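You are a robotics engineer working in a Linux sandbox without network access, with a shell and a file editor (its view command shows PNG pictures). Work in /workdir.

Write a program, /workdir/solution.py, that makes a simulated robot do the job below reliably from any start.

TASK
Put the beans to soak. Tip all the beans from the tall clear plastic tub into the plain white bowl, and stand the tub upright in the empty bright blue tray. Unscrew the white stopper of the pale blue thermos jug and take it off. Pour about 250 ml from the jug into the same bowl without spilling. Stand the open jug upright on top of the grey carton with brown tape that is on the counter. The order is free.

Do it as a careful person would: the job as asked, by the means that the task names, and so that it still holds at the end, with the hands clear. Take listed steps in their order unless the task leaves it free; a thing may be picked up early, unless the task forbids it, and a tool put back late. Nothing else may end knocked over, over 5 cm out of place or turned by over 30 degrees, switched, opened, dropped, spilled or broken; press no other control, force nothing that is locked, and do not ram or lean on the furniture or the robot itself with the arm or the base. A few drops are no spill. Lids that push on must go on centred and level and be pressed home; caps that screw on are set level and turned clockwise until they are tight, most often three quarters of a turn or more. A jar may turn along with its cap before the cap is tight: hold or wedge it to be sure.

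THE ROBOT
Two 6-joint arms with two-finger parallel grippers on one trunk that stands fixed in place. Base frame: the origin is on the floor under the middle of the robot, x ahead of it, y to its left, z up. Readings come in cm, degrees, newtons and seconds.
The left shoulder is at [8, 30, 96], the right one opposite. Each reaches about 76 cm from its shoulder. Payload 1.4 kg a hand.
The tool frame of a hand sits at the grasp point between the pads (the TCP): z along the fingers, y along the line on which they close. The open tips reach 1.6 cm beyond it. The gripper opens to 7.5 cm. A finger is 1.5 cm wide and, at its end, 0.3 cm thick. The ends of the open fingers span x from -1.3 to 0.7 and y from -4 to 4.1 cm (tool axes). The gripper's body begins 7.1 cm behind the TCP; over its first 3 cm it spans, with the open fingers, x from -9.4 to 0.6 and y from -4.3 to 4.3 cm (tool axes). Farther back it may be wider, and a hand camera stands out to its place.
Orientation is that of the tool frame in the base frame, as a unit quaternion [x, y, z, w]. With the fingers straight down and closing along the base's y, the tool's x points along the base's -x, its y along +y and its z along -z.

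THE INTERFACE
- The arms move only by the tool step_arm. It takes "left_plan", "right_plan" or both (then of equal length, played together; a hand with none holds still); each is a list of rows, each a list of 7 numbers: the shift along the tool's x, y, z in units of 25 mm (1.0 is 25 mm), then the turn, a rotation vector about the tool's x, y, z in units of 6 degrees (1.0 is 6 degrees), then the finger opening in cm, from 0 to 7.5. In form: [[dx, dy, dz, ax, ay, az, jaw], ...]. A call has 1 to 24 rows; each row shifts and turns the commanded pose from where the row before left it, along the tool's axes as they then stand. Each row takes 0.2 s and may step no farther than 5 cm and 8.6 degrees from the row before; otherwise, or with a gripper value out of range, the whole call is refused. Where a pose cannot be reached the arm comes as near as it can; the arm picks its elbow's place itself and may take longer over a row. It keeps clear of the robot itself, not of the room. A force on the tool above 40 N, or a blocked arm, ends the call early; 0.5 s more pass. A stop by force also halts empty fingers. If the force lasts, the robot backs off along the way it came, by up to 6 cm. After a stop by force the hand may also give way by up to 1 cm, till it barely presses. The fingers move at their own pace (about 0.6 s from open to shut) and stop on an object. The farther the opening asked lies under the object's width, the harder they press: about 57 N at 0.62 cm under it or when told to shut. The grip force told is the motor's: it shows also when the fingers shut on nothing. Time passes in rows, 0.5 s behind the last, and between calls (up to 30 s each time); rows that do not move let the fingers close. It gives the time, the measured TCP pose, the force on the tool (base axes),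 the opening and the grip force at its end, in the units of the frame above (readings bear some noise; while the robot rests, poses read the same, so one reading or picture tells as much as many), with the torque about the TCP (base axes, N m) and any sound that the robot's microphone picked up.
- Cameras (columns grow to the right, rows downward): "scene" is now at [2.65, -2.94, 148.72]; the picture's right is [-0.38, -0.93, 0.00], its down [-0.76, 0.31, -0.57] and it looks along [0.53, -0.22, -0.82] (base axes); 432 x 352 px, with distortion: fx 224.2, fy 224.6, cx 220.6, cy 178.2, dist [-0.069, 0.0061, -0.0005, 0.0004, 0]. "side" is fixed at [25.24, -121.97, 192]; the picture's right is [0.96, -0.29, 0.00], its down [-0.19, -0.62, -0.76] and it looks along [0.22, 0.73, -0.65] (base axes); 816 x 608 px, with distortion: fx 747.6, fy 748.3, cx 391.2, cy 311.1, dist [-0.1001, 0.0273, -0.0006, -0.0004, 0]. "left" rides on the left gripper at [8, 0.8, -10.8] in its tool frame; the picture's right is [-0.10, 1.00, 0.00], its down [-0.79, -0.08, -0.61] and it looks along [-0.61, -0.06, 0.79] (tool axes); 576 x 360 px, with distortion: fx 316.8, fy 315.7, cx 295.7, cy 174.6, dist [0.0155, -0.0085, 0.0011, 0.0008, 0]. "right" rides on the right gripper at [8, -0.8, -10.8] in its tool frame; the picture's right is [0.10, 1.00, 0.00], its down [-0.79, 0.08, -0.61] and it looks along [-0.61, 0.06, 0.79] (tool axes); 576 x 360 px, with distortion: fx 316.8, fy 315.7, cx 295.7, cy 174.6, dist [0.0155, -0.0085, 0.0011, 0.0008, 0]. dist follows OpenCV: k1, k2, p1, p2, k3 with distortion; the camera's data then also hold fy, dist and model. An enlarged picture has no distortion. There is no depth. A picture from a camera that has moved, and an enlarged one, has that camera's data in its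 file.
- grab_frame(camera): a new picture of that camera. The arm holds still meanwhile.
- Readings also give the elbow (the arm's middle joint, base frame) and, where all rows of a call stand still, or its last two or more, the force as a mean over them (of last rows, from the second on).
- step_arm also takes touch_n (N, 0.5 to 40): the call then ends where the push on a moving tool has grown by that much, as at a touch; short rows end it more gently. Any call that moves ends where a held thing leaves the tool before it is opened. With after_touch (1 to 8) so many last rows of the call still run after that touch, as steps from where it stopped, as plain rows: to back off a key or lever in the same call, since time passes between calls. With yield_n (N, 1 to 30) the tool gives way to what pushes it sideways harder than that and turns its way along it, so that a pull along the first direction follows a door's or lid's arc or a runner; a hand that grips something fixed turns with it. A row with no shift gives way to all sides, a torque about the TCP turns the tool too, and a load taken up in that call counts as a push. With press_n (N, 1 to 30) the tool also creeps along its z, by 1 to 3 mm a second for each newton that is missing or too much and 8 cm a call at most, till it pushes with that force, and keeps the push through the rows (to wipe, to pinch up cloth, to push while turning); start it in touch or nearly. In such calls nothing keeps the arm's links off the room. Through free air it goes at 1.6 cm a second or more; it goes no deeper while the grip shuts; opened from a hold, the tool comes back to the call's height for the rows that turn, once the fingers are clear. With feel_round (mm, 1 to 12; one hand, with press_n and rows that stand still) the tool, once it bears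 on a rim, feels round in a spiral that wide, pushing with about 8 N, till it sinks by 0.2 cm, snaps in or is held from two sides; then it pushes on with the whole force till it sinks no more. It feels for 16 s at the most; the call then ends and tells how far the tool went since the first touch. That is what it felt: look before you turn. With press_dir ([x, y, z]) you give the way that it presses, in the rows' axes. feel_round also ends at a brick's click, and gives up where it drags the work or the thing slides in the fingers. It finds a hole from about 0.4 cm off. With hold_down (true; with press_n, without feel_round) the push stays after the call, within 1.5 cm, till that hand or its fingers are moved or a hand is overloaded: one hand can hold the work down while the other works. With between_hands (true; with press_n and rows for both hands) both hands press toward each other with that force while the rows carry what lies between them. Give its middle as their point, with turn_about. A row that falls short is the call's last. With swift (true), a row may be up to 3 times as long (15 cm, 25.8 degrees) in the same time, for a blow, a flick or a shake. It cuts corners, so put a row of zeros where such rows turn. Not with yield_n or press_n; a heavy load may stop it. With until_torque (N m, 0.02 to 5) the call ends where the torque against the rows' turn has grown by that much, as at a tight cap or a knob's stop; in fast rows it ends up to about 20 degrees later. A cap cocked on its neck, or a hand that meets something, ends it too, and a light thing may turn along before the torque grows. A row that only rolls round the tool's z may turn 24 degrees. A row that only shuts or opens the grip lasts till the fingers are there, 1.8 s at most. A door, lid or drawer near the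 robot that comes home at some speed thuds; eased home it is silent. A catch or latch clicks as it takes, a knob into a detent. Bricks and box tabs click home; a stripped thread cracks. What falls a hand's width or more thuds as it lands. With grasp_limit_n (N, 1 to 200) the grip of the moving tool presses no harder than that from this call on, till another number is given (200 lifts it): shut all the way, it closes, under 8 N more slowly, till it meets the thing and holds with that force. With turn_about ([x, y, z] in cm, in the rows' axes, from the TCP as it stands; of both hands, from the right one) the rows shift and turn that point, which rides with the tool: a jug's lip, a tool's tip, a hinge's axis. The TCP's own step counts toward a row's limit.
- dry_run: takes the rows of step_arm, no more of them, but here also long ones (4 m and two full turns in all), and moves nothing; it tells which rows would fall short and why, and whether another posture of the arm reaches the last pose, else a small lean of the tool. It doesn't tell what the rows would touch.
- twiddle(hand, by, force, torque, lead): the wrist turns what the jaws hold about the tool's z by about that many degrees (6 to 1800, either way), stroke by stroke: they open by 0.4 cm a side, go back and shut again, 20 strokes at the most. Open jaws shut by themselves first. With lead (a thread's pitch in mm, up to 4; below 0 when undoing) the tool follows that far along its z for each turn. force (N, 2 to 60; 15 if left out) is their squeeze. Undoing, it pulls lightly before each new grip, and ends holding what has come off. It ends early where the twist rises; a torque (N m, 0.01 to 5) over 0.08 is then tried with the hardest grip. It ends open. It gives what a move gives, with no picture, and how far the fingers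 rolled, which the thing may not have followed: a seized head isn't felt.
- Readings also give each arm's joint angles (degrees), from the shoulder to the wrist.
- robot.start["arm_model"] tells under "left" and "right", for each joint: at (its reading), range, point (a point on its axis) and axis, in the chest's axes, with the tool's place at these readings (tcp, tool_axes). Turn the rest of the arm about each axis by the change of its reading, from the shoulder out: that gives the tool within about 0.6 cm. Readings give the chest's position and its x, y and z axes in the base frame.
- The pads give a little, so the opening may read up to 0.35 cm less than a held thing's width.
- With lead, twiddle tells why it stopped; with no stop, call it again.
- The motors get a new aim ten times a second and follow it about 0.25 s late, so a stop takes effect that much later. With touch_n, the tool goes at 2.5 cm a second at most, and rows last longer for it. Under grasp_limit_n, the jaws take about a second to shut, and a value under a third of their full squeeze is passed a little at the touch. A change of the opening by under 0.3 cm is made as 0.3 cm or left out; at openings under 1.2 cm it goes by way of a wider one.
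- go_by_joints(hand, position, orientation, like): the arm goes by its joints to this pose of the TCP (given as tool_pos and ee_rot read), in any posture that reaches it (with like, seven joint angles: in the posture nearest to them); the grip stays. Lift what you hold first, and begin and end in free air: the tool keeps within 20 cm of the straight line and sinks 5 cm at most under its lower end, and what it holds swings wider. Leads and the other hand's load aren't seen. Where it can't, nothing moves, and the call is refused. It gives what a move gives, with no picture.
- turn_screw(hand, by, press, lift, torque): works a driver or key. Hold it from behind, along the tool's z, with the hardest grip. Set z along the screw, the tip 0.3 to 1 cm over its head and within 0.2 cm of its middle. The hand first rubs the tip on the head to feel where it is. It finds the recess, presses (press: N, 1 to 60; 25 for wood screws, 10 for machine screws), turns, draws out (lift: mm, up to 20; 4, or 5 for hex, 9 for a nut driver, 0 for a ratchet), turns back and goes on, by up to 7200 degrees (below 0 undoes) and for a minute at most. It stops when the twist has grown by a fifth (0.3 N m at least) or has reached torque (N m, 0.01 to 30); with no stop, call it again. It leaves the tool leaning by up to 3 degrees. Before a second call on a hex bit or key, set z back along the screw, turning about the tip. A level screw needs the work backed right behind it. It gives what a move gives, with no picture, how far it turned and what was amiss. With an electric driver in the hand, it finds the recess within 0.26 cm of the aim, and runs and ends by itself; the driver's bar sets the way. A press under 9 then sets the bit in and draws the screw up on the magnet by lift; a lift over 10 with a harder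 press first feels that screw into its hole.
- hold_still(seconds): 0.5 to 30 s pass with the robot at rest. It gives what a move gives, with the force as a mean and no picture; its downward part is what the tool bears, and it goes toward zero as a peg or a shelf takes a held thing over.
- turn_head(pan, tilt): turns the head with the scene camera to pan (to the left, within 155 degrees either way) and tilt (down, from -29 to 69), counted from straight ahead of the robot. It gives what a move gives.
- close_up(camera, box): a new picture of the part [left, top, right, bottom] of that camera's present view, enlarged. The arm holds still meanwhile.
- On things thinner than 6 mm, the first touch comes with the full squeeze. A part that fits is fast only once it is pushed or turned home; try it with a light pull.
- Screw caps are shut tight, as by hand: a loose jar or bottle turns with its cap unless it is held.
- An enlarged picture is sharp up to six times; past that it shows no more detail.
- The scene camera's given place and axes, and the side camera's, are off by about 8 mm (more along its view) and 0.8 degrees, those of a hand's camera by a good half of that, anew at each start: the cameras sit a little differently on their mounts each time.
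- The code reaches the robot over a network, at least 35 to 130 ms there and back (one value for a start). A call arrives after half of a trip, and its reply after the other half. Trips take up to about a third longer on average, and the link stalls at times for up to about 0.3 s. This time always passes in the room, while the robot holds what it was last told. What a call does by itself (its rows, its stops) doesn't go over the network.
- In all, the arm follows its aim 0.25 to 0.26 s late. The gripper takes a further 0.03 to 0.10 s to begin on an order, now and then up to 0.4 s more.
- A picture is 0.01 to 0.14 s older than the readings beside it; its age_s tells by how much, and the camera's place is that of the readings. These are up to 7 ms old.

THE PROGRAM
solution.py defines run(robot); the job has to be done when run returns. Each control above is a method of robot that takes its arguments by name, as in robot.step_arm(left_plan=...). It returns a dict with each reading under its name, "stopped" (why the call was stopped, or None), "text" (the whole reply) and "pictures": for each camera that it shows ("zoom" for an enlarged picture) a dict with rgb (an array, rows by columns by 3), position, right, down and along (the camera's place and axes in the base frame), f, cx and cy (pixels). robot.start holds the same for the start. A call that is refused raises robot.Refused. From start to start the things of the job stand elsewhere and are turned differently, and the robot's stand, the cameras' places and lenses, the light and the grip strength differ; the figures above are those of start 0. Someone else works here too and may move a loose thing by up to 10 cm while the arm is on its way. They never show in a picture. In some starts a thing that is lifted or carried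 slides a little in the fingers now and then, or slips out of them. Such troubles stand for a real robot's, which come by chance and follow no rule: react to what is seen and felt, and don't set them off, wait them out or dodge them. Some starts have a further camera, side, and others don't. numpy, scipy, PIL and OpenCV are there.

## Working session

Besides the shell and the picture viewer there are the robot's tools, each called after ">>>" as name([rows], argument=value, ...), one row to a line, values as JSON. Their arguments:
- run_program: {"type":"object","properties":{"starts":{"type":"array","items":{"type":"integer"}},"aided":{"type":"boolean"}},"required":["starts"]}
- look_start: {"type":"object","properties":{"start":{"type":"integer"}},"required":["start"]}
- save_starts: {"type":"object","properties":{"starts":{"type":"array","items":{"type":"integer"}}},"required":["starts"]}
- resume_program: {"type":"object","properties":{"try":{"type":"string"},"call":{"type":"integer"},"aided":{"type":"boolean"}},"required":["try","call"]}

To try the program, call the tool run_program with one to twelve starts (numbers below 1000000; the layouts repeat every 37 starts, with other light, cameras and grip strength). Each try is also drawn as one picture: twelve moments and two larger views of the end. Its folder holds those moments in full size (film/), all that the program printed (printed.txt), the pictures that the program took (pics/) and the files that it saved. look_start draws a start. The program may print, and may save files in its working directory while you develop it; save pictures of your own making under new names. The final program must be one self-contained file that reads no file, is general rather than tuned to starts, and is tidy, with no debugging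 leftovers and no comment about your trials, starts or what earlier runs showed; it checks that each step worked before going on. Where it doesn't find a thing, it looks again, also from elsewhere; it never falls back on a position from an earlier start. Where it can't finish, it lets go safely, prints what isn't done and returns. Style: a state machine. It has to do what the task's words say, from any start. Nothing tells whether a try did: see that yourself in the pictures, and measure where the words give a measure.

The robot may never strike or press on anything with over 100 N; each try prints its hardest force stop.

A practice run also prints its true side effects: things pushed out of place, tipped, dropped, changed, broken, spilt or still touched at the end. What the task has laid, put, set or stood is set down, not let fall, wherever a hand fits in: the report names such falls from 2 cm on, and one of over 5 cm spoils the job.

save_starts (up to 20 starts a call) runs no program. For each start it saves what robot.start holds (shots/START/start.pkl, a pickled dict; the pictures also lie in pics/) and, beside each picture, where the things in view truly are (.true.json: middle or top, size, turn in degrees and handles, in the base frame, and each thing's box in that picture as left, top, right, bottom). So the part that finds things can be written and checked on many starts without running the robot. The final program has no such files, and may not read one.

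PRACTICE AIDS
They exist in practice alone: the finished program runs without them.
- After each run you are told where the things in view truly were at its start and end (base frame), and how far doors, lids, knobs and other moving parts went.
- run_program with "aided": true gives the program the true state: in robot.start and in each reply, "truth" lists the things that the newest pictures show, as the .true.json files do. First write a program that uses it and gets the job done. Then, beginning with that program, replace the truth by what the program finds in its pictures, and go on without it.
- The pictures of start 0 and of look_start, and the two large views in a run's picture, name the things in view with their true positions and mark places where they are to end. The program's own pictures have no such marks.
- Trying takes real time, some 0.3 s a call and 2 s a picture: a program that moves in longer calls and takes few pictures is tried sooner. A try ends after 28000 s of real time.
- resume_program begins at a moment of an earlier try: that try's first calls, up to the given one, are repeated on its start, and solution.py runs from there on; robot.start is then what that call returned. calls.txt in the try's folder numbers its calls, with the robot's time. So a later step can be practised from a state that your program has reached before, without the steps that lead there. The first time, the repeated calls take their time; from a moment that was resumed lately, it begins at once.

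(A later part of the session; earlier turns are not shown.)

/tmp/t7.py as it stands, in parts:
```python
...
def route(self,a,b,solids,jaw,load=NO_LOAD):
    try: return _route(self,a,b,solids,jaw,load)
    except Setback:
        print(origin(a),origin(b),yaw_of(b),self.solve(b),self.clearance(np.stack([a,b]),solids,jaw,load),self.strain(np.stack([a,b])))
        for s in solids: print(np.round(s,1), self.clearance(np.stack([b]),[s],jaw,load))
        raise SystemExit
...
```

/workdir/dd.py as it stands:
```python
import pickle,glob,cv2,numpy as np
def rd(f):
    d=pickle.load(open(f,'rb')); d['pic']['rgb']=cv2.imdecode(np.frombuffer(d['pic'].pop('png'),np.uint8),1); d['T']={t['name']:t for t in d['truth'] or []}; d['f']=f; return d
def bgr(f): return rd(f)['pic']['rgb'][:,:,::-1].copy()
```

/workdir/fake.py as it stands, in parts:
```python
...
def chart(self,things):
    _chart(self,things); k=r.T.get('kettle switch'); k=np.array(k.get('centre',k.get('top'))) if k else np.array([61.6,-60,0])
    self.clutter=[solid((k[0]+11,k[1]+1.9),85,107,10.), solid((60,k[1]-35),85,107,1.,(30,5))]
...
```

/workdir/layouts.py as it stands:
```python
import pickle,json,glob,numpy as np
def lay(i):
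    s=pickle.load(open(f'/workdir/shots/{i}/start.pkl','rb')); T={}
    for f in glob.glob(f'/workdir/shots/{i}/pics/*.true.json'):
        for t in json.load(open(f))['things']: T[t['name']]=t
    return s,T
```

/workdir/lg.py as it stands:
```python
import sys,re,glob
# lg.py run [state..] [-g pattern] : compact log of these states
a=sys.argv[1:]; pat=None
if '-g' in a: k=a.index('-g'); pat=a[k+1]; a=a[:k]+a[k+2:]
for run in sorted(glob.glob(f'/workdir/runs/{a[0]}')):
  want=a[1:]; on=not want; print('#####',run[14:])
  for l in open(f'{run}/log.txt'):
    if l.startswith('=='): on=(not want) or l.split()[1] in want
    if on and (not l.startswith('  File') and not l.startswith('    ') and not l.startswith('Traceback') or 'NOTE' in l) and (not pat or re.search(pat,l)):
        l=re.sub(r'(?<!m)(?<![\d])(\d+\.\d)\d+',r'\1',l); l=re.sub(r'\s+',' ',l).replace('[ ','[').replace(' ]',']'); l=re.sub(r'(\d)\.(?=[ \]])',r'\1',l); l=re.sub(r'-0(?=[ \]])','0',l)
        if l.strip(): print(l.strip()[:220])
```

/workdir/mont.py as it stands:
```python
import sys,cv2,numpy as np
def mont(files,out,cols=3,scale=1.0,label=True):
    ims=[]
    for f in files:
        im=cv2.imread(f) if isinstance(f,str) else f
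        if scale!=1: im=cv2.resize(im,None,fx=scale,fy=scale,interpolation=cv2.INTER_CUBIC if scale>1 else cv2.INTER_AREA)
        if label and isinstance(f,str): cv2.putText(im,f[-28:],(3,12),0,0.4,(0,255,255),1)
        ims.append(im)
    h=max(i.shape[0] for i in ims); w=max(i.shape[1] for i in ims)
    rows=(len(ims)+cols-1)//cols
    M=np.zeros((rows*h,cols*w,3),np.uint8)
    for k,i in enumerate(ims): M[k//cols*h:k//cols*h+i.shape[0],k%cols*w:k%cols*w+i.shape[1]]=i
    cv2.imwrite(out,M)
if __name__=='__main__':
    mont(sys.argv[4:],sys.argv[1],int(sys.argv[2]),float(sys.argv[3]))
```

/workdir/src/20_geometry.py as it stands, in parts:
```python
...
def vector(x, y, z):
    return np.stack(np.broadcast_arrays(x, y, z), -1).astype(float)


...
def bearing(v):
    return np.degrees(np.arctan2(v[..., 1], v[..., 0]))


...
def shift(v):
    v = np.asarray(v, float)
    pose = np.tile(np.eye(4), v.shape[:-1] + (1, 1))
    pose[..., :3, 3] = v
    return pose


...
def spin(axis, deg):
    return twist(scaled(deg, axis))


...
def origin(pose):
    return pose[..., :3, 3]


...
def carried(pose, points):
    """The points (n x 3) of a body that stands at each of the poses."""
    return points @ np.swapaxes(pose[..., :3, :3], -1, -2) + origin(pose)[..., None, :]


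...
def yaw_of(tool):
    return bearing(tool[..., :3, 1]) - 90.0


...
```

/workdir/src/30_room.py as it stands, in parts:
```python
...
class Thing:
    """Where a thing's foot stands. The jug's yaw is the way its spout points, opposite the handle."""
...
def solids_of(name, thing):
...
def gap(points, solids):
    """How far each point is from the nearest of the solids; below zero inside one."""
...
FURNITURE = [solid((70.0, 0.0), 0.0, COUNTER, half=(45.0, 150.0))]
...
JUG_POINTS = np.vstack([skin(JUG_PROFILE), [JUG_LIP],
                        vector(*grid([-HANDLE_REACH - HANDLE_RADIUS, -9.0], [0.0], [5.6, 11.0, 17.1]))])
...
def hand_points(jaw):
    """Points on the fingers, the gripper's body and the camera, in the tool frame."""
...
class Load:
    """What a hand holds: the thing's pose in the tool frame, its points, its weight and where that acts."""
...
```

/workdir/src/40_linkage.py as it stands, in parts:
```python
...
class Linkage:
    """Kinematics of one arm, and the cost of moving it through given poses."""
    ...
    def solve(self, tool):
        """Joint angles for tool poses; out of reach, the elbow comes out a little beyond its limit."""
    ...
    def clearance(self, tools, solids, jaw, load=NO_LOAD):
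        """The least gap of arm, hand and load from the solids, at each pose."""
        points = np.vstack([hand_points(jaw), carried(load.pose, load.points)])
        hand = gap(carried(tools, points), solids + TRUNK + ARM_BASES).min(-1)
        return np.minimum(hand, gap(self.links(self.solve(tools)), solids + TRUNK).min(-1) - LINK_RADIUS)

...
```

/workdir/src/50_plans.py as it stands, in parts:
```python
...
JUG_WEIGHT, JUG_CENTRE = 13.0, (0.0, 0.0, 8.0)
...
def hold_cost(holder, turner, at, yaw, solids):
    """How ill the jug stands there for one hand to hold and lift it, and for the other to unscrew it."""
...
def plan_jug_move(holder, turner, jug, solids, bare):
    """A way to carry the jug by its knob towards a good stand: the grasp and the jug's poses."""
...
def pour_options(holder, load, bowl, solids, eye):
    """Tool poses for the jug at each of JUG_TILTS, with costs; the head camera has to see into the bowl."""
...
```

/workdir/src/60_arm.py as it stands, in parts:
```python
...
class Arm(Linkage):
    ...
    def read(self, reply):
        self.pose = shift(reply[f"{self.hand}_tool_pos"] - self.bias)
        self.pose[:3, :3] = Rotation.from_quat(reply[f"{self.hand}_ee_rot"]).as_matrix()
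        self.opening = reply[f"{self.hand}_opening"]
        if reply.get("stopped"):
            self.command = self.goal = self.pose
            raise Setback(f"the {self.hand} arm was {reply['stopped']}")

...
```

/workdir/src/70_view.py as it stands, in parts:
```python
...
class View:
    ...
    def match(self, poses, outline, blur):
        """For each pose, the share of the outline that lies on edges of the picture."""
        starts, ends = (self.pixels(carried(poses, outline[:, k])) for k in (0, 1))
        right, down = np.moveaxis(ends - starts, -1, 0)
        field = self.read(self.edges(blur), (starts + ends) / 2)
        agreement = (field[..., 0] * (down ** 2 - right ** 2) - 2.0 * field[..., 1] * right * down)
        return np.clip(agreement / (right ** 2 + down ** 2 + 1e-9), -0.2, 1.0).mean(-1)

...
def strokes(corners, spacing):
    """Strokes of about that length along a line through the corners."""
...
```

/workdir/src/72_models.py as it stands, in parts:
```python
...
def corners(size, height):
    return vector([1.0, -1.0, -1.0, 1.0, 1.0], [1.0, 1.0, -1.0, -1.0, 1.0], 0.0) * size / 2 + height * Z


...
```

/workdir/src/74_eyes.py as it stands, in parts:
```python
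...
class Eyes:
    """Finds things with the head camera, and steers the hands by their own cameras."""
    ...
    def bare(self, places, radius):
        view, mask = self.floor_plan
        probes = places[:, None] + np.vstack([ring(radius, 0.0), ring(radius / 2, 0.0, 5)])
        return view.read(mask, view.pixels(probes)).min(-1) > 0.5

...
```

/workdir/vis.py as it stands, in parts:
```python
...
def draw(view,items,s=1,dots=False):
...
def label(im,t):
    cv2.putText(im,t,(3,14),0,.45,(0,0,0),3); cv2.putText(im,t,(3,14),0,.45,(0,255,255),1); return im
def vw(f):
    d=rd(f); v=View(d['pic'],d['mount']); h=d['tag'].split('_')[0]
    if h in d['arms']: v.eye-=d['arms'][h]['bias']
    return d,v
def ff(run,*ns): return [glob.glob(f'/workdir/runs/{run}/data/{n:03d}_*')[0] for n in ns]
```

```bash
cd /workdir && cat > /tmp/a.py <<'E'
exec(open('/workdir/vis.py').read())
d,v=vw(ff('020_start14',130)[0]); a=d['arms']['left']
arm=Linkage('left'); arm.root=arm.root-a['bias']
load=Load('jug',a['load'],JUG_POINTS,a['weight'],JUG_CENTRE)
th={n:Thing(*t) for n,t in d['things'].items()}
solids=[s for n,t in th.items() for s in solids_of(n,t)]+d['clutter']
print(a['bias'],th)
paths,costs=pour_options(arm,load,th['bowl'],solids,v.eye); print(np.c_[np.arange(-180,-19,5),costs].T)
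goal=shift(2*Z)@paths[np.argmin(costs)][0]
p=arm.route(a['pose'],goal,solids+FURNITURE,0,load)[::-2][::-1]
for t in p:
    j=t@load.pose; g=j[2,:3]
    print(origin(t),'up in jug',g,'low',carried(j,JUG_POINTS)[:,2].min().round(1),'q',arm.solve(t).round(),'clear',arm.clearance(t[None],solids,0,load))
E
python /tmp/a.py; python lg.py '020_start29' hold_jug -g 'sight|set_jaw|glide' | cut -c1-140;  python lg.py '020_start*' hold_jug -g 'sight|####' | cut -c1-120 | grep -A1 '####' | grep -v '^--' | paste - - | cut -c6-130
```

```text
[-0.68 -0.04 -0.34] {'bowl': Thing(at=array([43.5 , -7.69, 85.  ]), yaw=169.37758780956332), 'tray': Thing(at=array([80.71, -8.51, 85.  ]), yaw=8.697476065286276), 'carton': Thing(at=array([72.16, 37.73, 85.  ]), yaw=56.545106684327244), 'tub': Thing(at=array([ 37.59, -28.93,  85.  ]), yaw=137.85421485620904), 'stopper': Thing(at=array([ 38.92, -49.24,  85.  ]), yaw=-40.18354799942638)}
[[-180.   -175.   -170.   -165.   -160.   -155.   -150.   -145.   -140.   -135.   -130.   -125.   -120.   -115.   -110.   -105.   -100.    -95.    -90.    -85.    -80.    -75.    -70.    -65.
   -60.    -55.    -50.    -45.    -40.    -35.    -30.    -25.    -20.  ]
 [    inf     inf    1.45    0.71    0.58    1.57    1.55    1.45    1.47    1.38    1.33    1.33    1.32    1.32    1.32    1.34    1.39    1.48    1.59    1.81    2.39     inf     inf     inf
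      inf     inf     inf     inf     inf     inf     inf     inf     inf]]
[51.91 27.52 99.95] up in jug [-0.03  0.03  1.  ] low 89.4 q [ -8.   2. 132. -30.  55. -12.] clear [7.54]
[ 51.91  27.52 103.95] up in jug [-0.03  0.03  1.  ] low 93.4 q [ -8.  -2. 126. -20.  55. -12.] clear [9.24]
[ 51.91  27.52 107.95] up in jug [-0.03  0.03  1.  ] low 97.4 q [ -8.  -4. 119. -10.  55. -12.] clear [11.01]
[ 52.53  26.42 110.28] up in jug [-0.08  0.04  1.  ] low 98.8 q [ -6.  -4. 114.  -5.  55. -15.] clear [11.34]
[ 53.68  24.14 110.93] up in jug [-0.19  0.05  0.98] low 97.7 q [ -3.  -2. 111.  -5.  55. -21.] clear [10.43]
[ 54.71  21.75 111.58] up in jug [-0.29  0.06  0.95] low 96.8 q [  1.   1. 108.  -5.  56. -27.] clear [9.69]
[ 55.62  19.25 112.23] up in jug [-0.39  0.06  0.92] low 96.0 q [  4.   3. 105.  -5.  55. -33.] clear [9.11]
[ 56.4   16.65 112.88] up in jug [-0.49  0.06  0.87] low 95.4 q [  7.   5. 102.  -5.  55. -39.] clear [8.55]
[ 57.04  13.96 113.53] up in jug [-0.58  0.06  0.81] low 95.0 q [ 10.   8.  98.  -4.  55. -45.] clear [7.89]
[ 57.54  11.18 114.18] up in jug [-0.66  0.05  0.75] low 94.8 q [ 13.  10.  95.  -3.  54. -51.] clear [7.4]
[ 57.88   8.32 114.83] up in jug [-0.74  0.04  0.67] low 94.9 q [ 16.  13.  91.  -2.  54. -57.] clear [6.84]
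[ 58.06   5.39 115.48] up in jug [-0.81  0.02  0.59] low 95.2 q [ 19.  16.  87.  -1.  53. -64.] clear [6.48]
[ 58.08   2.4  116.14] up in jug [-0.87  0.    0.5 ] low 95.7 q [ 22.  19.  82.   1.  53. -70.] clear [6.39]
[ 61.61   0.51 116.14] up in jug [-0.87  0.    0.5 ] low 95.7 q [ 22.  28.  69.   5.  53. -70.] clear [6.35]
[ 65.13  -1.39 116.14] up in jug [-0.87  0.    0.5 ] low 95.7 q [ 23.  40.  49.  12.  54. -70.] clear [4.21]
##### 020_start29
#27 sight handle m0.49 off [1.6 -2.3 0.1] rot [5 0 -5] bias [0 0 0] jug [42.4, 21.4, 97.1] y30 t0 stopper [39.8, 19.9, 109.3] y30 t0
[35 33] l glide at [47.9 30.9 95] err [-0.1 0 0] [0 0 -1] W 0.0 op 5.0
#28 sight handle m0.52 off [0.2 0.1 -0.1] rot [6 -2 -7] bias [-0.8 -2.7 0.1] jug [42.4, 21.4, 97.1] y30 t0 stopper [39.8, 19.9, 109.3] y30 t
[37 35] l glide at [51 27.7 94.7] err [-0.1 0.6 -0.3] [0 0 0] W 0.0 op 4.9
#29 sight handle m0.39 off [1.1 -0.3 -0.2] rot [5 -1 -5] bias [-0.6 -2.8 0.1] jug [42.5, 20.7, 97.1] y26 t0 stopper [39.9, 19.3, 109.3] y26 
#30 sight handle m0.43 off [1.7 -1 0] rot [5 -5 1] bias [-0.1 -3.8 -0.1] jug [42.5, 19.5, 97.1] y21 t0 stopper [39.7, 18.4, 109.3] y21 t0
[45 41] l set_jaw at [50.9 26.2 94.9] err [-0.3 -0.9 -0.1] [1 -1 -2] W 0.0 op 1.6
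#64 sight handle m0.45 off [3.6 -2.9 0.1] rot [5 -5 -7] bias [0 0 0] jug [41.9, 17.1, 97.1] y12 t0 stopper [39.0, 16.5, 109.3] y12 t0
#92 sight handle m0.55 off [1.8 -1.5 0.7] rot [6 -4 -3] bias [0 0 0] jug [41.9, 17.1, 97.1] y12 t0 stopper [39.0, 16.5, 109.3] y12 t0
[131 113] l glide at [50.1 24.5 94.1] err [-0.1 -0.1 -0.9] [-1 1 0] W 0.0 op 4.9
#93 sight handle m0.54 off [0.2 -0.4 -0.3] rot [6 -4 -7] bias [-0.8 -2.2 0.7] jug [41.9, 17.1, 97.1] y12 t0 stopper [39.0, 16.5, 109.3] y12 
[134 116] l glide at [51.9 20.3 95.3] err [0.1 0.4 0.3] [0 0 1] W 0.0 op 4.9
#94 sight handle m0.40 off [1.6 0 -0.3] rot [5 -4 -4] bias [-1.1 -2.5 0.4] jug [42.3, 16.4, 97.1] y6 t0 stopper [39.3, 16.1, 109.3] y6 t0
#95 sight handle m0.35 off [0.8 -1.1 -0.7] rot [3 -3 -5] bias [-0.5 -4 0.2] jug [42.1, 15.2, 97.1] y0 t0 stopper [39.1, 15.2, 109.3] y0 t0
[142 122] l set_jaw at [51.9 19.2 95] err [0.1 -0.7 0.1] [0 -2 -1] W 0.0 op 1.6
 020_start0	#90 sight handle m0.59 off [0 0.8 1.1] rot [-1 -2 -1] bias [0 0 0] jug [41.6, 0.3, 97.1] y-37 t0 stopper [39.2, 2
 020_start1	#27 sight handle m0.55 off [0.1 -0.7 0.3] rot [4 -1 3] bias [0 0 0] jug [43.3, 8.4, 97.1] y52 t0 stopper [41.5, 6
 020_start11	#27 sight handle m0.41 off [1.9 -0.3 -0.6] rot [1 2 -4] bias [0 0 0] jug [48.3, 20.6, 97.1] y70 t0 stopper [47.3
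 020_start14	#89 sight handle m0.50 off [-1.2 -0.5 0] rot [5 0 5] bias [0 0 0] jug [46.1, 20.7, 97.1] y64 t0 stopper [44.8, 1
 020_start2	#26 sight handle m0.51 off [-0.9 -1.4 -0.4] rot [-1 -4 3] bias [0 0 0] jug [45.9, 3.4, 97.1] y20 t0 stopper [43.1
 020_start21	##### 020_start29
ight handle m0.49 off [1.6 -2.3 0.1] rot [5 0 -5] bias [0 0 0] jug [42.4, 21.4, 97.1] y30 t0 stopper [39.8, 19.9, 1	##### 020
ight handle m0.54 off [1.4 -1 -0.1] rot [-1 -5 -5] bias [0 0 0] jug [40.7, 9.1, 97.1] y34 t0 stopper [38.2, 7.4, 10	##### 020
ight handle m0.50 off [-0.7 0.2 -0.7] rot [2 1 3] bias [0 0 0] jug [42.0, 15.7, 97.1] y53 t0 stopper [40.2, 13.3, 1	##### 020
ight handle m0.53 off [-1.4 -0.8 1] rot [1 -5 2] bias [0 0 0] jug [46.3, 17.1, 97.1] y59 t0 stopper [44.8, 14.6, 10	##### 020
ight handle m0.55 off [-1.7 -1.4 1.7] rot [0 -4 4] bias [0 0 0] jug [44.1, 11.4, 97.1] y70 t0 stopper [43.1, 8.6, 1	##### 020
ight handle m0.53 off [-1 2.6 1.6] rot [-5 -4 -1] bias [0 0 0] jug [39.7, -5.2, 97.1] y-56 t0 stopper [38.1, -2.8, 	
```

```bash
cd /workdir && cat > /tmp/a.py <<'E'
exec(open('/workdir/vis.py').read())
ims=[]
def handlines(jaw):
    p=hand_points(jaw); n=len(p)//2; L=[]
    for o in (0,n):
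        for ch in ([4,2,0,1,3,5],[6,8,11,9,6],[13,14,15,16]): L.append(strokes(p[np.add(ch,o)],0.5))
    L+= [strokes(p[[k,k+n]],.5) for k in (6,8,13)]
    return np.concatenate(L)
for run,h,ns in (('020_start14','left',(131,169,245)),('020_start8','right',(100,)),('020_start5','left',(103,)),('020_start4','left',(68,))):
  for f in ff(run,*ns):
    d,v=vw(f); a=d['arms'][h]; held=a['pose']@a['load']
    im=draw(v,[(held,open_jug_outline,(0,0,255)),(a['pose'],handlines(1.5),(0,255,0))],1.4); ims.append(label(im,run[4:]+' '+f.split('/')[-1]))
mont(ims,'/tmp/m.png',3)
E
python /tmp/a.py
```

```text
(no output)
```

View /tmp/m.png

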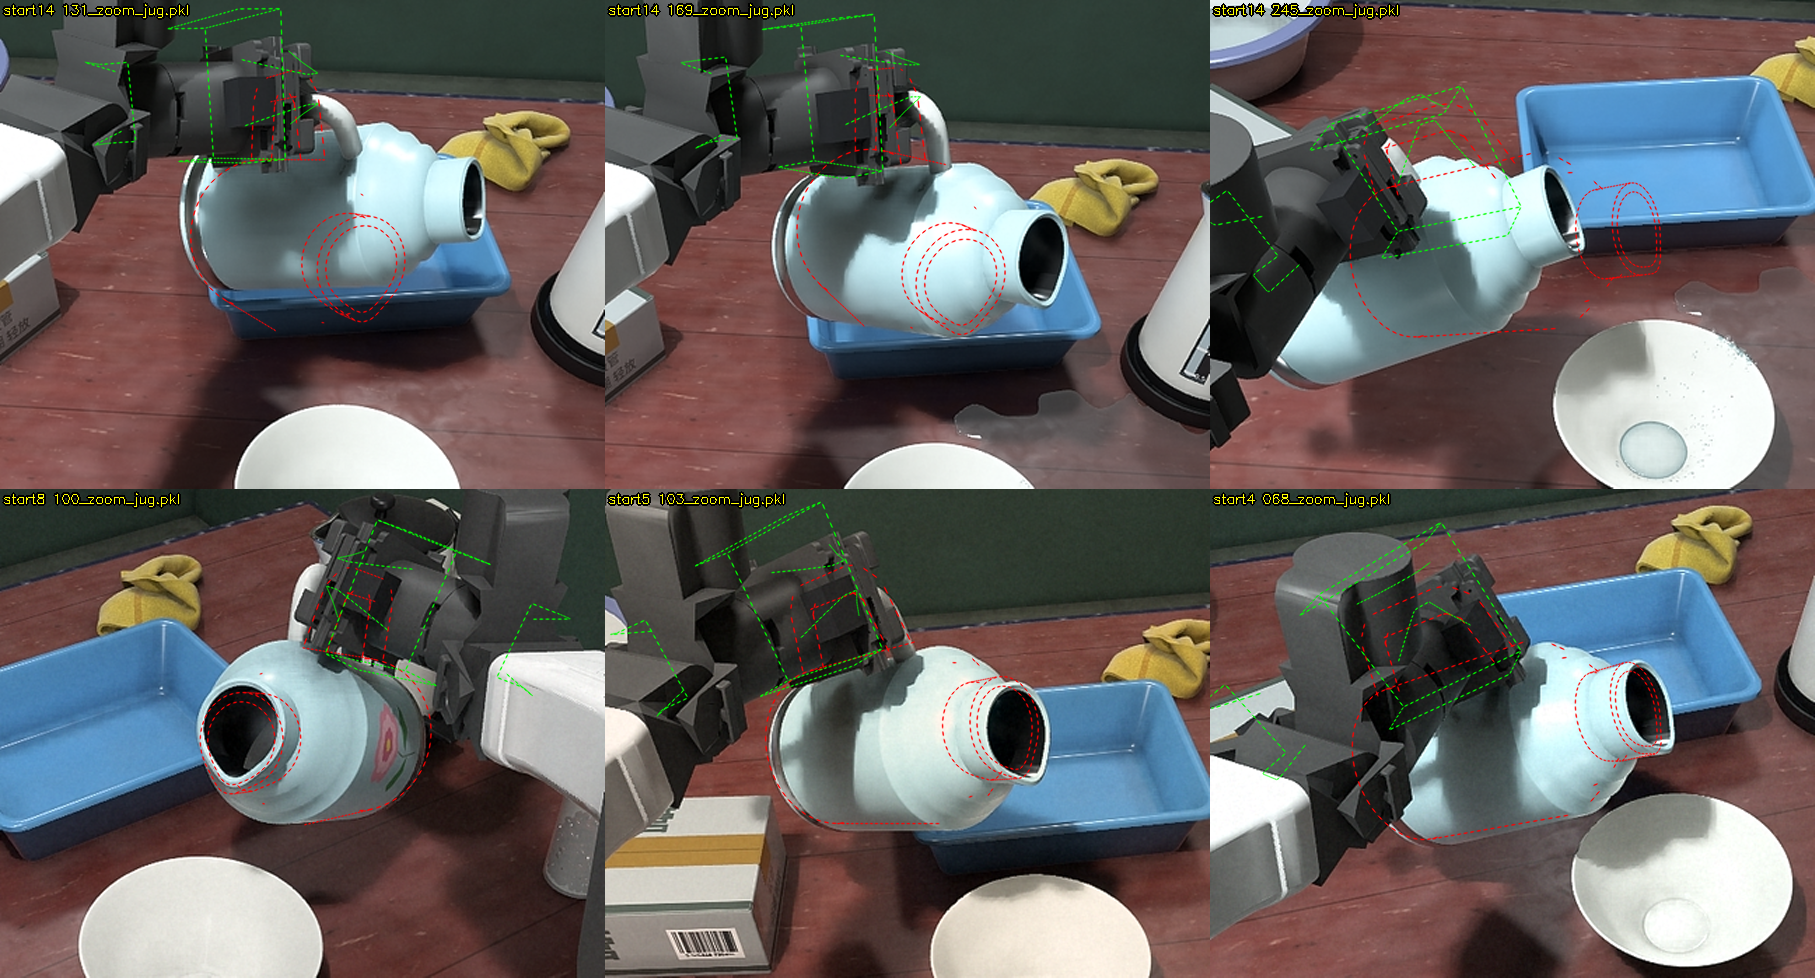

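```bash
cd /workdir && cat >> vis.py <<'E'
def world(run,n=None):
    """things and eyes as charted in the survey of that run"""
    fs=sorted(glob.glob(f'/workdir/runs/{run}/data/*wide*'))
    for f in fs:
        d,v=vw(f)
        if d['things']: break
    e=Eyes.__new__(Eyes); e.wide=v; e.face=lambda p:None
    th={n:Thing(*t) for n,t in d['things'].items()}; e.chart(th); return th,e
def room(th,e,*skip): return [s for n,t in th.items() if n not in skip for s in solids_of(n,t)]+e.clutter
E
cat > /tmp/a.py <<'E'
exec(open('/workdir/vis.py').read())
th,e=world('020_start21'); print(th)
v,mask=e.floor_plan
its=[(shift((c[0],c[1],85))@spin(Z,np.degrees(c[7])),strokes(corners((18,7,0),0),1.),(0,255,0)) for c in e.clutter]
im=draw(v,its,2); m=cv2.resize(mask,None,fx=2,fy=2)<.5; im[m]=im[m]//2+np.uint8([100,0,0]); cv2.imwrite('/tmp/m.png',im)
L,R=Linkage('left'),Linkage('right'); solids=room(th,e,'jug')
for s,b in ((solids,e.bare),(solids,lambda a,r:np.ones(len(a),bool)),(solids[:-len(e.clutter)],e.bare)):
    try: g,p=plan_jug_move(L,R,th['jug'],s,b); print(origin(p[-1]),bearing(p[-1,:3,0]),yaw_of(g))
    except Setback as x: print(x)
E
python /tmp/a.py
```

```text
{'jug': Thing(at=array([43.98, 51.62, 85.  ]), yaw=112.27402852324674), 'bowl': Thing(at=array([49.7 , 12.89, 85.  ]), yaw=-165.37338105468896), 'tray': Thing(at=array([84.65, 18.97, 85.  ]), yaw=7.64221924496376), 'carton': Thing(at=array([69.23, 54.74, 85.  ]), yaw=105.49923331329894), 'tub': Thing(at=array([ 49.54, -13.9 ,  85.  ]), yaw=157.56502368744378)}
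found no way to turn the jug's handle towards a hand
[37.   26.62 85.  ] 4.272180794657104 59.64538366116406
found no way to turn the jug's handle towards a hand
```

View /tmp/m.png

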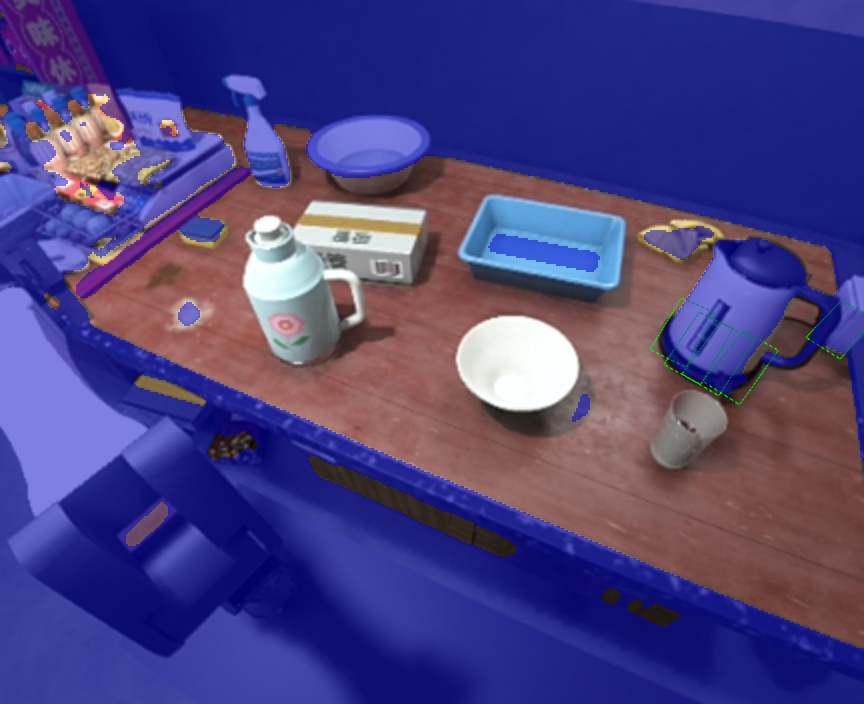

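```bash
cd /workdir && cat > /tmp/a.py <<'E'
exec(open('/workdir/vis.py').read())
th,e=world('020_start21')
L,R=Linkage('left'),Linkage('right'); solids=room(th,e,'jug'); jug=th['jug']
xs=np.arange(34,56,2.); ys=np.arange(22,48,2.)
for y in ys:
    row=[]
    for x in xs:
        sw=np.arange(-120,-49,10.); at=vector(x+0*sw,y,85); yaw=bearing(at-L.root)+sw
        c=hold_cost(L,R,at,yaw,solids); rm=gap(carried(shift(at)@spin(Z,yaw),JUG_POINTS),solids).min(-1)
        k=np.argmin(c); row.append('%4.1f/%2.0f%s'%(min(c[k],9.9),rm[k],' ' if e.bare(at[:1],7.5)[0] else '*' if e.bare(at[:1],6.)[0] else '#'))
    print(y,' '.join(row))
print(xs)
E
python /tmp/a.py
```

```text
22.0  0.0/ 2#  0.0/ 0#  0.0/-1   0.0/-3   0.0/-3   0.1/-3   0.3/-3   1.2/-3   9.9/-3   9.9/-3   9.9/-3 
24.0  0.0/ 3#  0.0/ 2#  0.0/ 0   0.1/-1   0.3/-2   0.7/-3   1.2/-3   9.9/-3   9.9/-3   9.9/-3   9.9/-3 
26.0  0.1/ 5#  0.1/ 3#  0.1/ 2   0.3/ 1   0.7/-1   1.2/-1   9.9/-2   9.9/-3   9.9/-3   9.9/-2   9.9/-2 
28.0  0.1/ 6#  0.3/ 5#  0.7/ 4   1.2/ 2   9.9/ 1   9.9/ 0   9.9/-0   9.9/-1   9.9/-1   9.9/ 0   9.9/ 0 
30.0  0.7/ 8#  1.2/ 6*  9.9/ 5   9.9/ 4   9.9/ 3   9.9/ 2   9.9/ 2   9.9/ 1   9.9/ 2   9.9/ 2   9.9/ 2 
32.0  9.9/ 9#  9.9/ 8*  9.9/ 7   9.9/ 6   9.9/ 5   9.9/ 4   9.9/ 4   9.9/ 3   9.9/ 4   9.9/ 4   9.9/ 4 
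34.0  9.9/11#  9.9/ 9#  9.9/ 8   9.9/ 7   9.9/ 6   9.9/ 6   9.9/ 6   9.9/ 6   9.9/ 6   9.9/ 6   9.9/ 4 
36.0  9.9/12#  9.9/11*  9.9/10   9.9/ 9   9.9/ 8   9.9/ 8   9.9/ 8   9.9/ 8   9.9/ 8   9.9/ 6   9.9/ 4 
38.0  9.9/14#  9.9/13*  9.9/12   9.9/11   9.9/10   9.9/10   9.9/10   9.9/10   9.9/ 8   9.9/ 6   9.9/ 4 
40.0  9.9/15#  9.9/14*  9.9/14   9.9/13   9.9/12   9.9/12   9.9/12   9.9/10   9.9/ 8   9.9/ 6   9.9/ 4 
42.0  9.9/17#  9.9/16*  9.9/16   9.9/15   9.9/15   9.9/13   9.9/12   9.9/10   9.9/ 8   9.9/ 6   9.9/ 4 
44.0  9.9/19#  9.9/18*  9.9/18   9.9/17   9.9/15   9.9/13   9.9/11   9.9/ 9   9.9/ 7   9.9/ 5   9.9/ 3 
46.0  9.9/21#  9.9/20*  9.9/18   9.9/16   9.9/15   9.9/13   9.9/11   9.9/ 9   9.9/ 7   9.9/ 5   9.9/ 3 
[34. 36. 38. 40. 42. 44. 46. 48. 50. 52. 54.]
```

```bash
cd /workdir && cat > /tmp/a.py <<'E'
import glob,re,numpy as np
np.set_printoptions(precision=1,suppress=True)
for run in sorted(glob.glob('runs/020_*')):
    st=None; rows={}; order=[]
    for l in open(run+'/log.txt'):
        if l.startswith('=='): st=l.split()[1]+l.split()[2]
        m=re.match(r'\s+#(\d+) sight (\w+) m([\d.]+) off \[(.*?)\] rot \[(.*?)\]',l)
        if m and st[:4] in('turn','hold','unsc','take'):
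            h=glob.glob(f'{run}/data/{int(m[1]):03d}_*')[0].split('_')[-2][0]
            rows.setdefault((h,st[:4],st),[]).append([float(x) for x in m[5].split()])
    print(run[9:],' | '.join(f"{k[0]} {k[1]} r{np.median(v,0)[0]:.0f}±{np.std(v,0)[0]:.0f} p{np.median(v,0)[1]:.0f}±{np.std(v,0)[1]:.0f}" for k,v in sorted(rows.items())))
E
python /tmp/a.py; python lg.py '020_start*' unscrew -g 'rise|####|set_jaw' | sed 's/.*set_jaw.*op /o/; s/rise \([-0-9.]*\) .*/R\1/' | grep -v 'o7' | tr '\n' ' ' | sed 's/#####/\n/g'; echo;  python lg.py '020_start3' unscrew stow_stopper -g 'rise|is_open|land|travel' | cut -c1-170 | tail -22
```

```text
start0 l unsc r2±1 p-7±4 | r hold r0±0 p-2±1 | r take r2±0 p0±0 | r turn r1±0 p-4±0 | r turn r2±1 p-4±1
start1 l hold r4±0 p-2±1 | r take r-3±0 p-3±1 | r unsc r2±2 p-6±2
start11 l hold r2±0 p-1±2 | r take r-2±0 p-2±1 | r unsc r1±2 p-8±6
start14 l hold r5±0 p0±0 | l turn r2±1 p0±2 | l turn r2±0 p0±1 | r take r-2±0 p2±1 | r unsc r-2±1 p-5±4
start2 l hold r0±1 p-3±1 | r take r-1±0 p2±1 | r unsc r2±1 p-6±2
start21 l take r0±0 p0±0
start29 l hold r6±1 p-4±0 | l hold r5±0 p-2±2 | l hold r5±0 p-5±0 | r take r2±0 p-2±1 | r unsc r2±1 p-6±2
start3 l hold r0±0 p-2±2 | l hold r-1±0 p-3±1 | l turn r-1±0 p-2±0 | l turn r-2±0 p-1±1 | r take r-6±0 p-2±0 | r unsc r-2±1 p-8±2
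start4 l hold r2±0 p1±0 | r take r-2±0 p0±0 | r unsc r1±1 p-7±3
start5 l hold r1±0 p-3±2 | l turn r-2±0 p-6±2 | r take r4±0 p-4±0 | r unsc r6±2 p-6±5
start7 l hold r0±0 p-4±0 | l turn r-5±0 p0±2 | r take r-2±0 p-4±0 | r unsc r3±2 p-6±2
start8 l unsc r0±1 p-6±3 | r hold r-5±0 p-6±1 | r take r0±0 p0±1 | r turn r-1±0 p-3±0

 020_start0 o3.5 R0.3 o3.5 R-0.1 o3.6 R-0.1 o3.6 R-0.1 o3.5 R-0.0 o3.5 R-0.0 o3.6 R2.2 R3.4 
 020_start1 o3.6 R-0.4 o3.6 R-0.0 o3.6 R-0.1 o3.6 R-0.2 o3.6 R-0.1 o3.6 R-0.2 o3.6 R2.4 R3.1 
 020_start11 o3.6 R-0.1 o3.6 R-0.0 o3.6 R-0.0 o3.6 R0.0 o3.6 R-0.1 o3.6 R-0.0 o3.6 R-0.0 o3.3 o3.5 R-0.0 o3.6 R2.7 R2.5 
 020_start14 o3.6 R0.2 o3.6 R-0.2 o3.6 R-0.2 o3.6 R-0.1 o3.6 R-0.1 o3.6 R-1.5 o3.6 R-1.8 o3.6 R1.6 R2.7 
 020_start2 o3.6 R-0.5 o3.6 R-0.8 o3.6 R-0.7 o3.6 R-0.7 o3.6 R-0.5 o3.6 R-0.6 o3.6 R2.5 R3.3 
 020_start21 
 020_start29 o3.5 R-0.6 o3.6 R-0.1 o3.6 R-0.2 o3.6 R-0.2 o3.6 R-0.1 o3.6 R0.9 o3.6 R3.2 R3.6 
 020_start3 o3.5 R-0.6 o3.6 R-0.4 o3.6 R-0.5 o3.6 R-0.4 o3.6 R-0.4 o3.6 R-0.5 o3.6 R2.6 R3.1 
 020_start4 o3.6 R0.1 o3.7 R0.2 o3.5 R0.2 o3.6 R0.2 o3.6 R0.3 o3.6 R0.3 o3.6 R2.5 R2.9 
 020_start5 o3.6 R-0.5 o3.6 R-0.4 o3.5 R-0.5 o3.6 R-0.5 o3.5 R-0.6 o3.5 R1.4 R-0.8 o3.6 R1.9 R-0.4 o3.5 R3.7 R2.7 
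 020_start7 o3.6 R-0.3 o3.6 R0.6 o3.6 R0.5 o3.6 R0.6 o3.6 R1.5 R0.7 o3.6 R2.3 R-0.7 o3.6 R3.3 R2.5 
 020_start8 o3.6 R-0.0 o3.6 R0.1 o3.6 R0.1 o3.6 R0.1 o3.6 R0.2 o3.6 R0.2 o3.6 R2.5 R3.2 
##### 020_start3
[199 162] r travel at [32.7 0.7 111.8] err [-0.4 -0.2 -0.3] [-1 0 0] W 0.0 op 7.5
rise -0.6 holder [48.1 13.8 95.2] q [35 16 77 33 40 -30] jug [41.4, 6.9, 97.1] y36 t0 stopper [39.0, 5.2, 109.3] y70 t0
rise -0.4 holder [48 13.7 95.3] q [32 18 72 38 34 -37] jug [41.6, 6.4, 97.4] y38 t3 stopper [39.8, 4.1, 109.7] y162 t3
rise -0.5 holder [48 13.7 95.1] q [33 18 73 37 36 -35] jug [41.6, 6.5, 97.2] y38 t2 stopper [39.7, 4.5, 109.7] y-109 t2
rise -0.4 holder [48.1 13.8 95.1] q [32 19 71 40 35 -36] jug [41.7, 6.4, 97.3] y39 t2 stopper [39.9, 4.4, 109.8] y-19 t2
rise -0.4 holder [48.1 13.8 95] q [32 23 63 47 37 -37] jug [42.0, 6.3, 97.4] y42 t4 stopper [40.7, 4.2, 110.1] y69 t4
rise -0.5 holder [48.1 13.9 95] q [31 25 59 50 36 -37] jug [42.3, 6.1, 97.4] y44 t5 stopper [41.2, 4.0, 110.2] y157 t5
rise 2.6 holder [48 13.7 95.1] q [30 25 54 50 32 -35] jug [41.8, 6.3, 97.1] y42 t0 stopper [41.5, 3.8, 113.2] y-114 t6
rise 3.1 holder [48 13.7 95.1] q [32 17 66 37 43 -23] jug [41.8, 6.3, 97.1] y42 t0 stopper [41.7, 3.7, 113.3] y-125 t6
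[315 301] r travel at [38.6 -43.3 94.3] err [-0.4 0 -0.1] [0 1 0] W 0.0 op 3.6
[322 308] r land at [39.8 -44 88.2] err [0 0 0] [0 0 0] W 0.0 op 3.6
[327 316] r travel at [15.2 -62.2 111.7] err [0.2 -0.2 -0.3] [0 0 1] W 0.0 op 7.5
#115 is_open False m0.38 tilt 102.1/102.0
```

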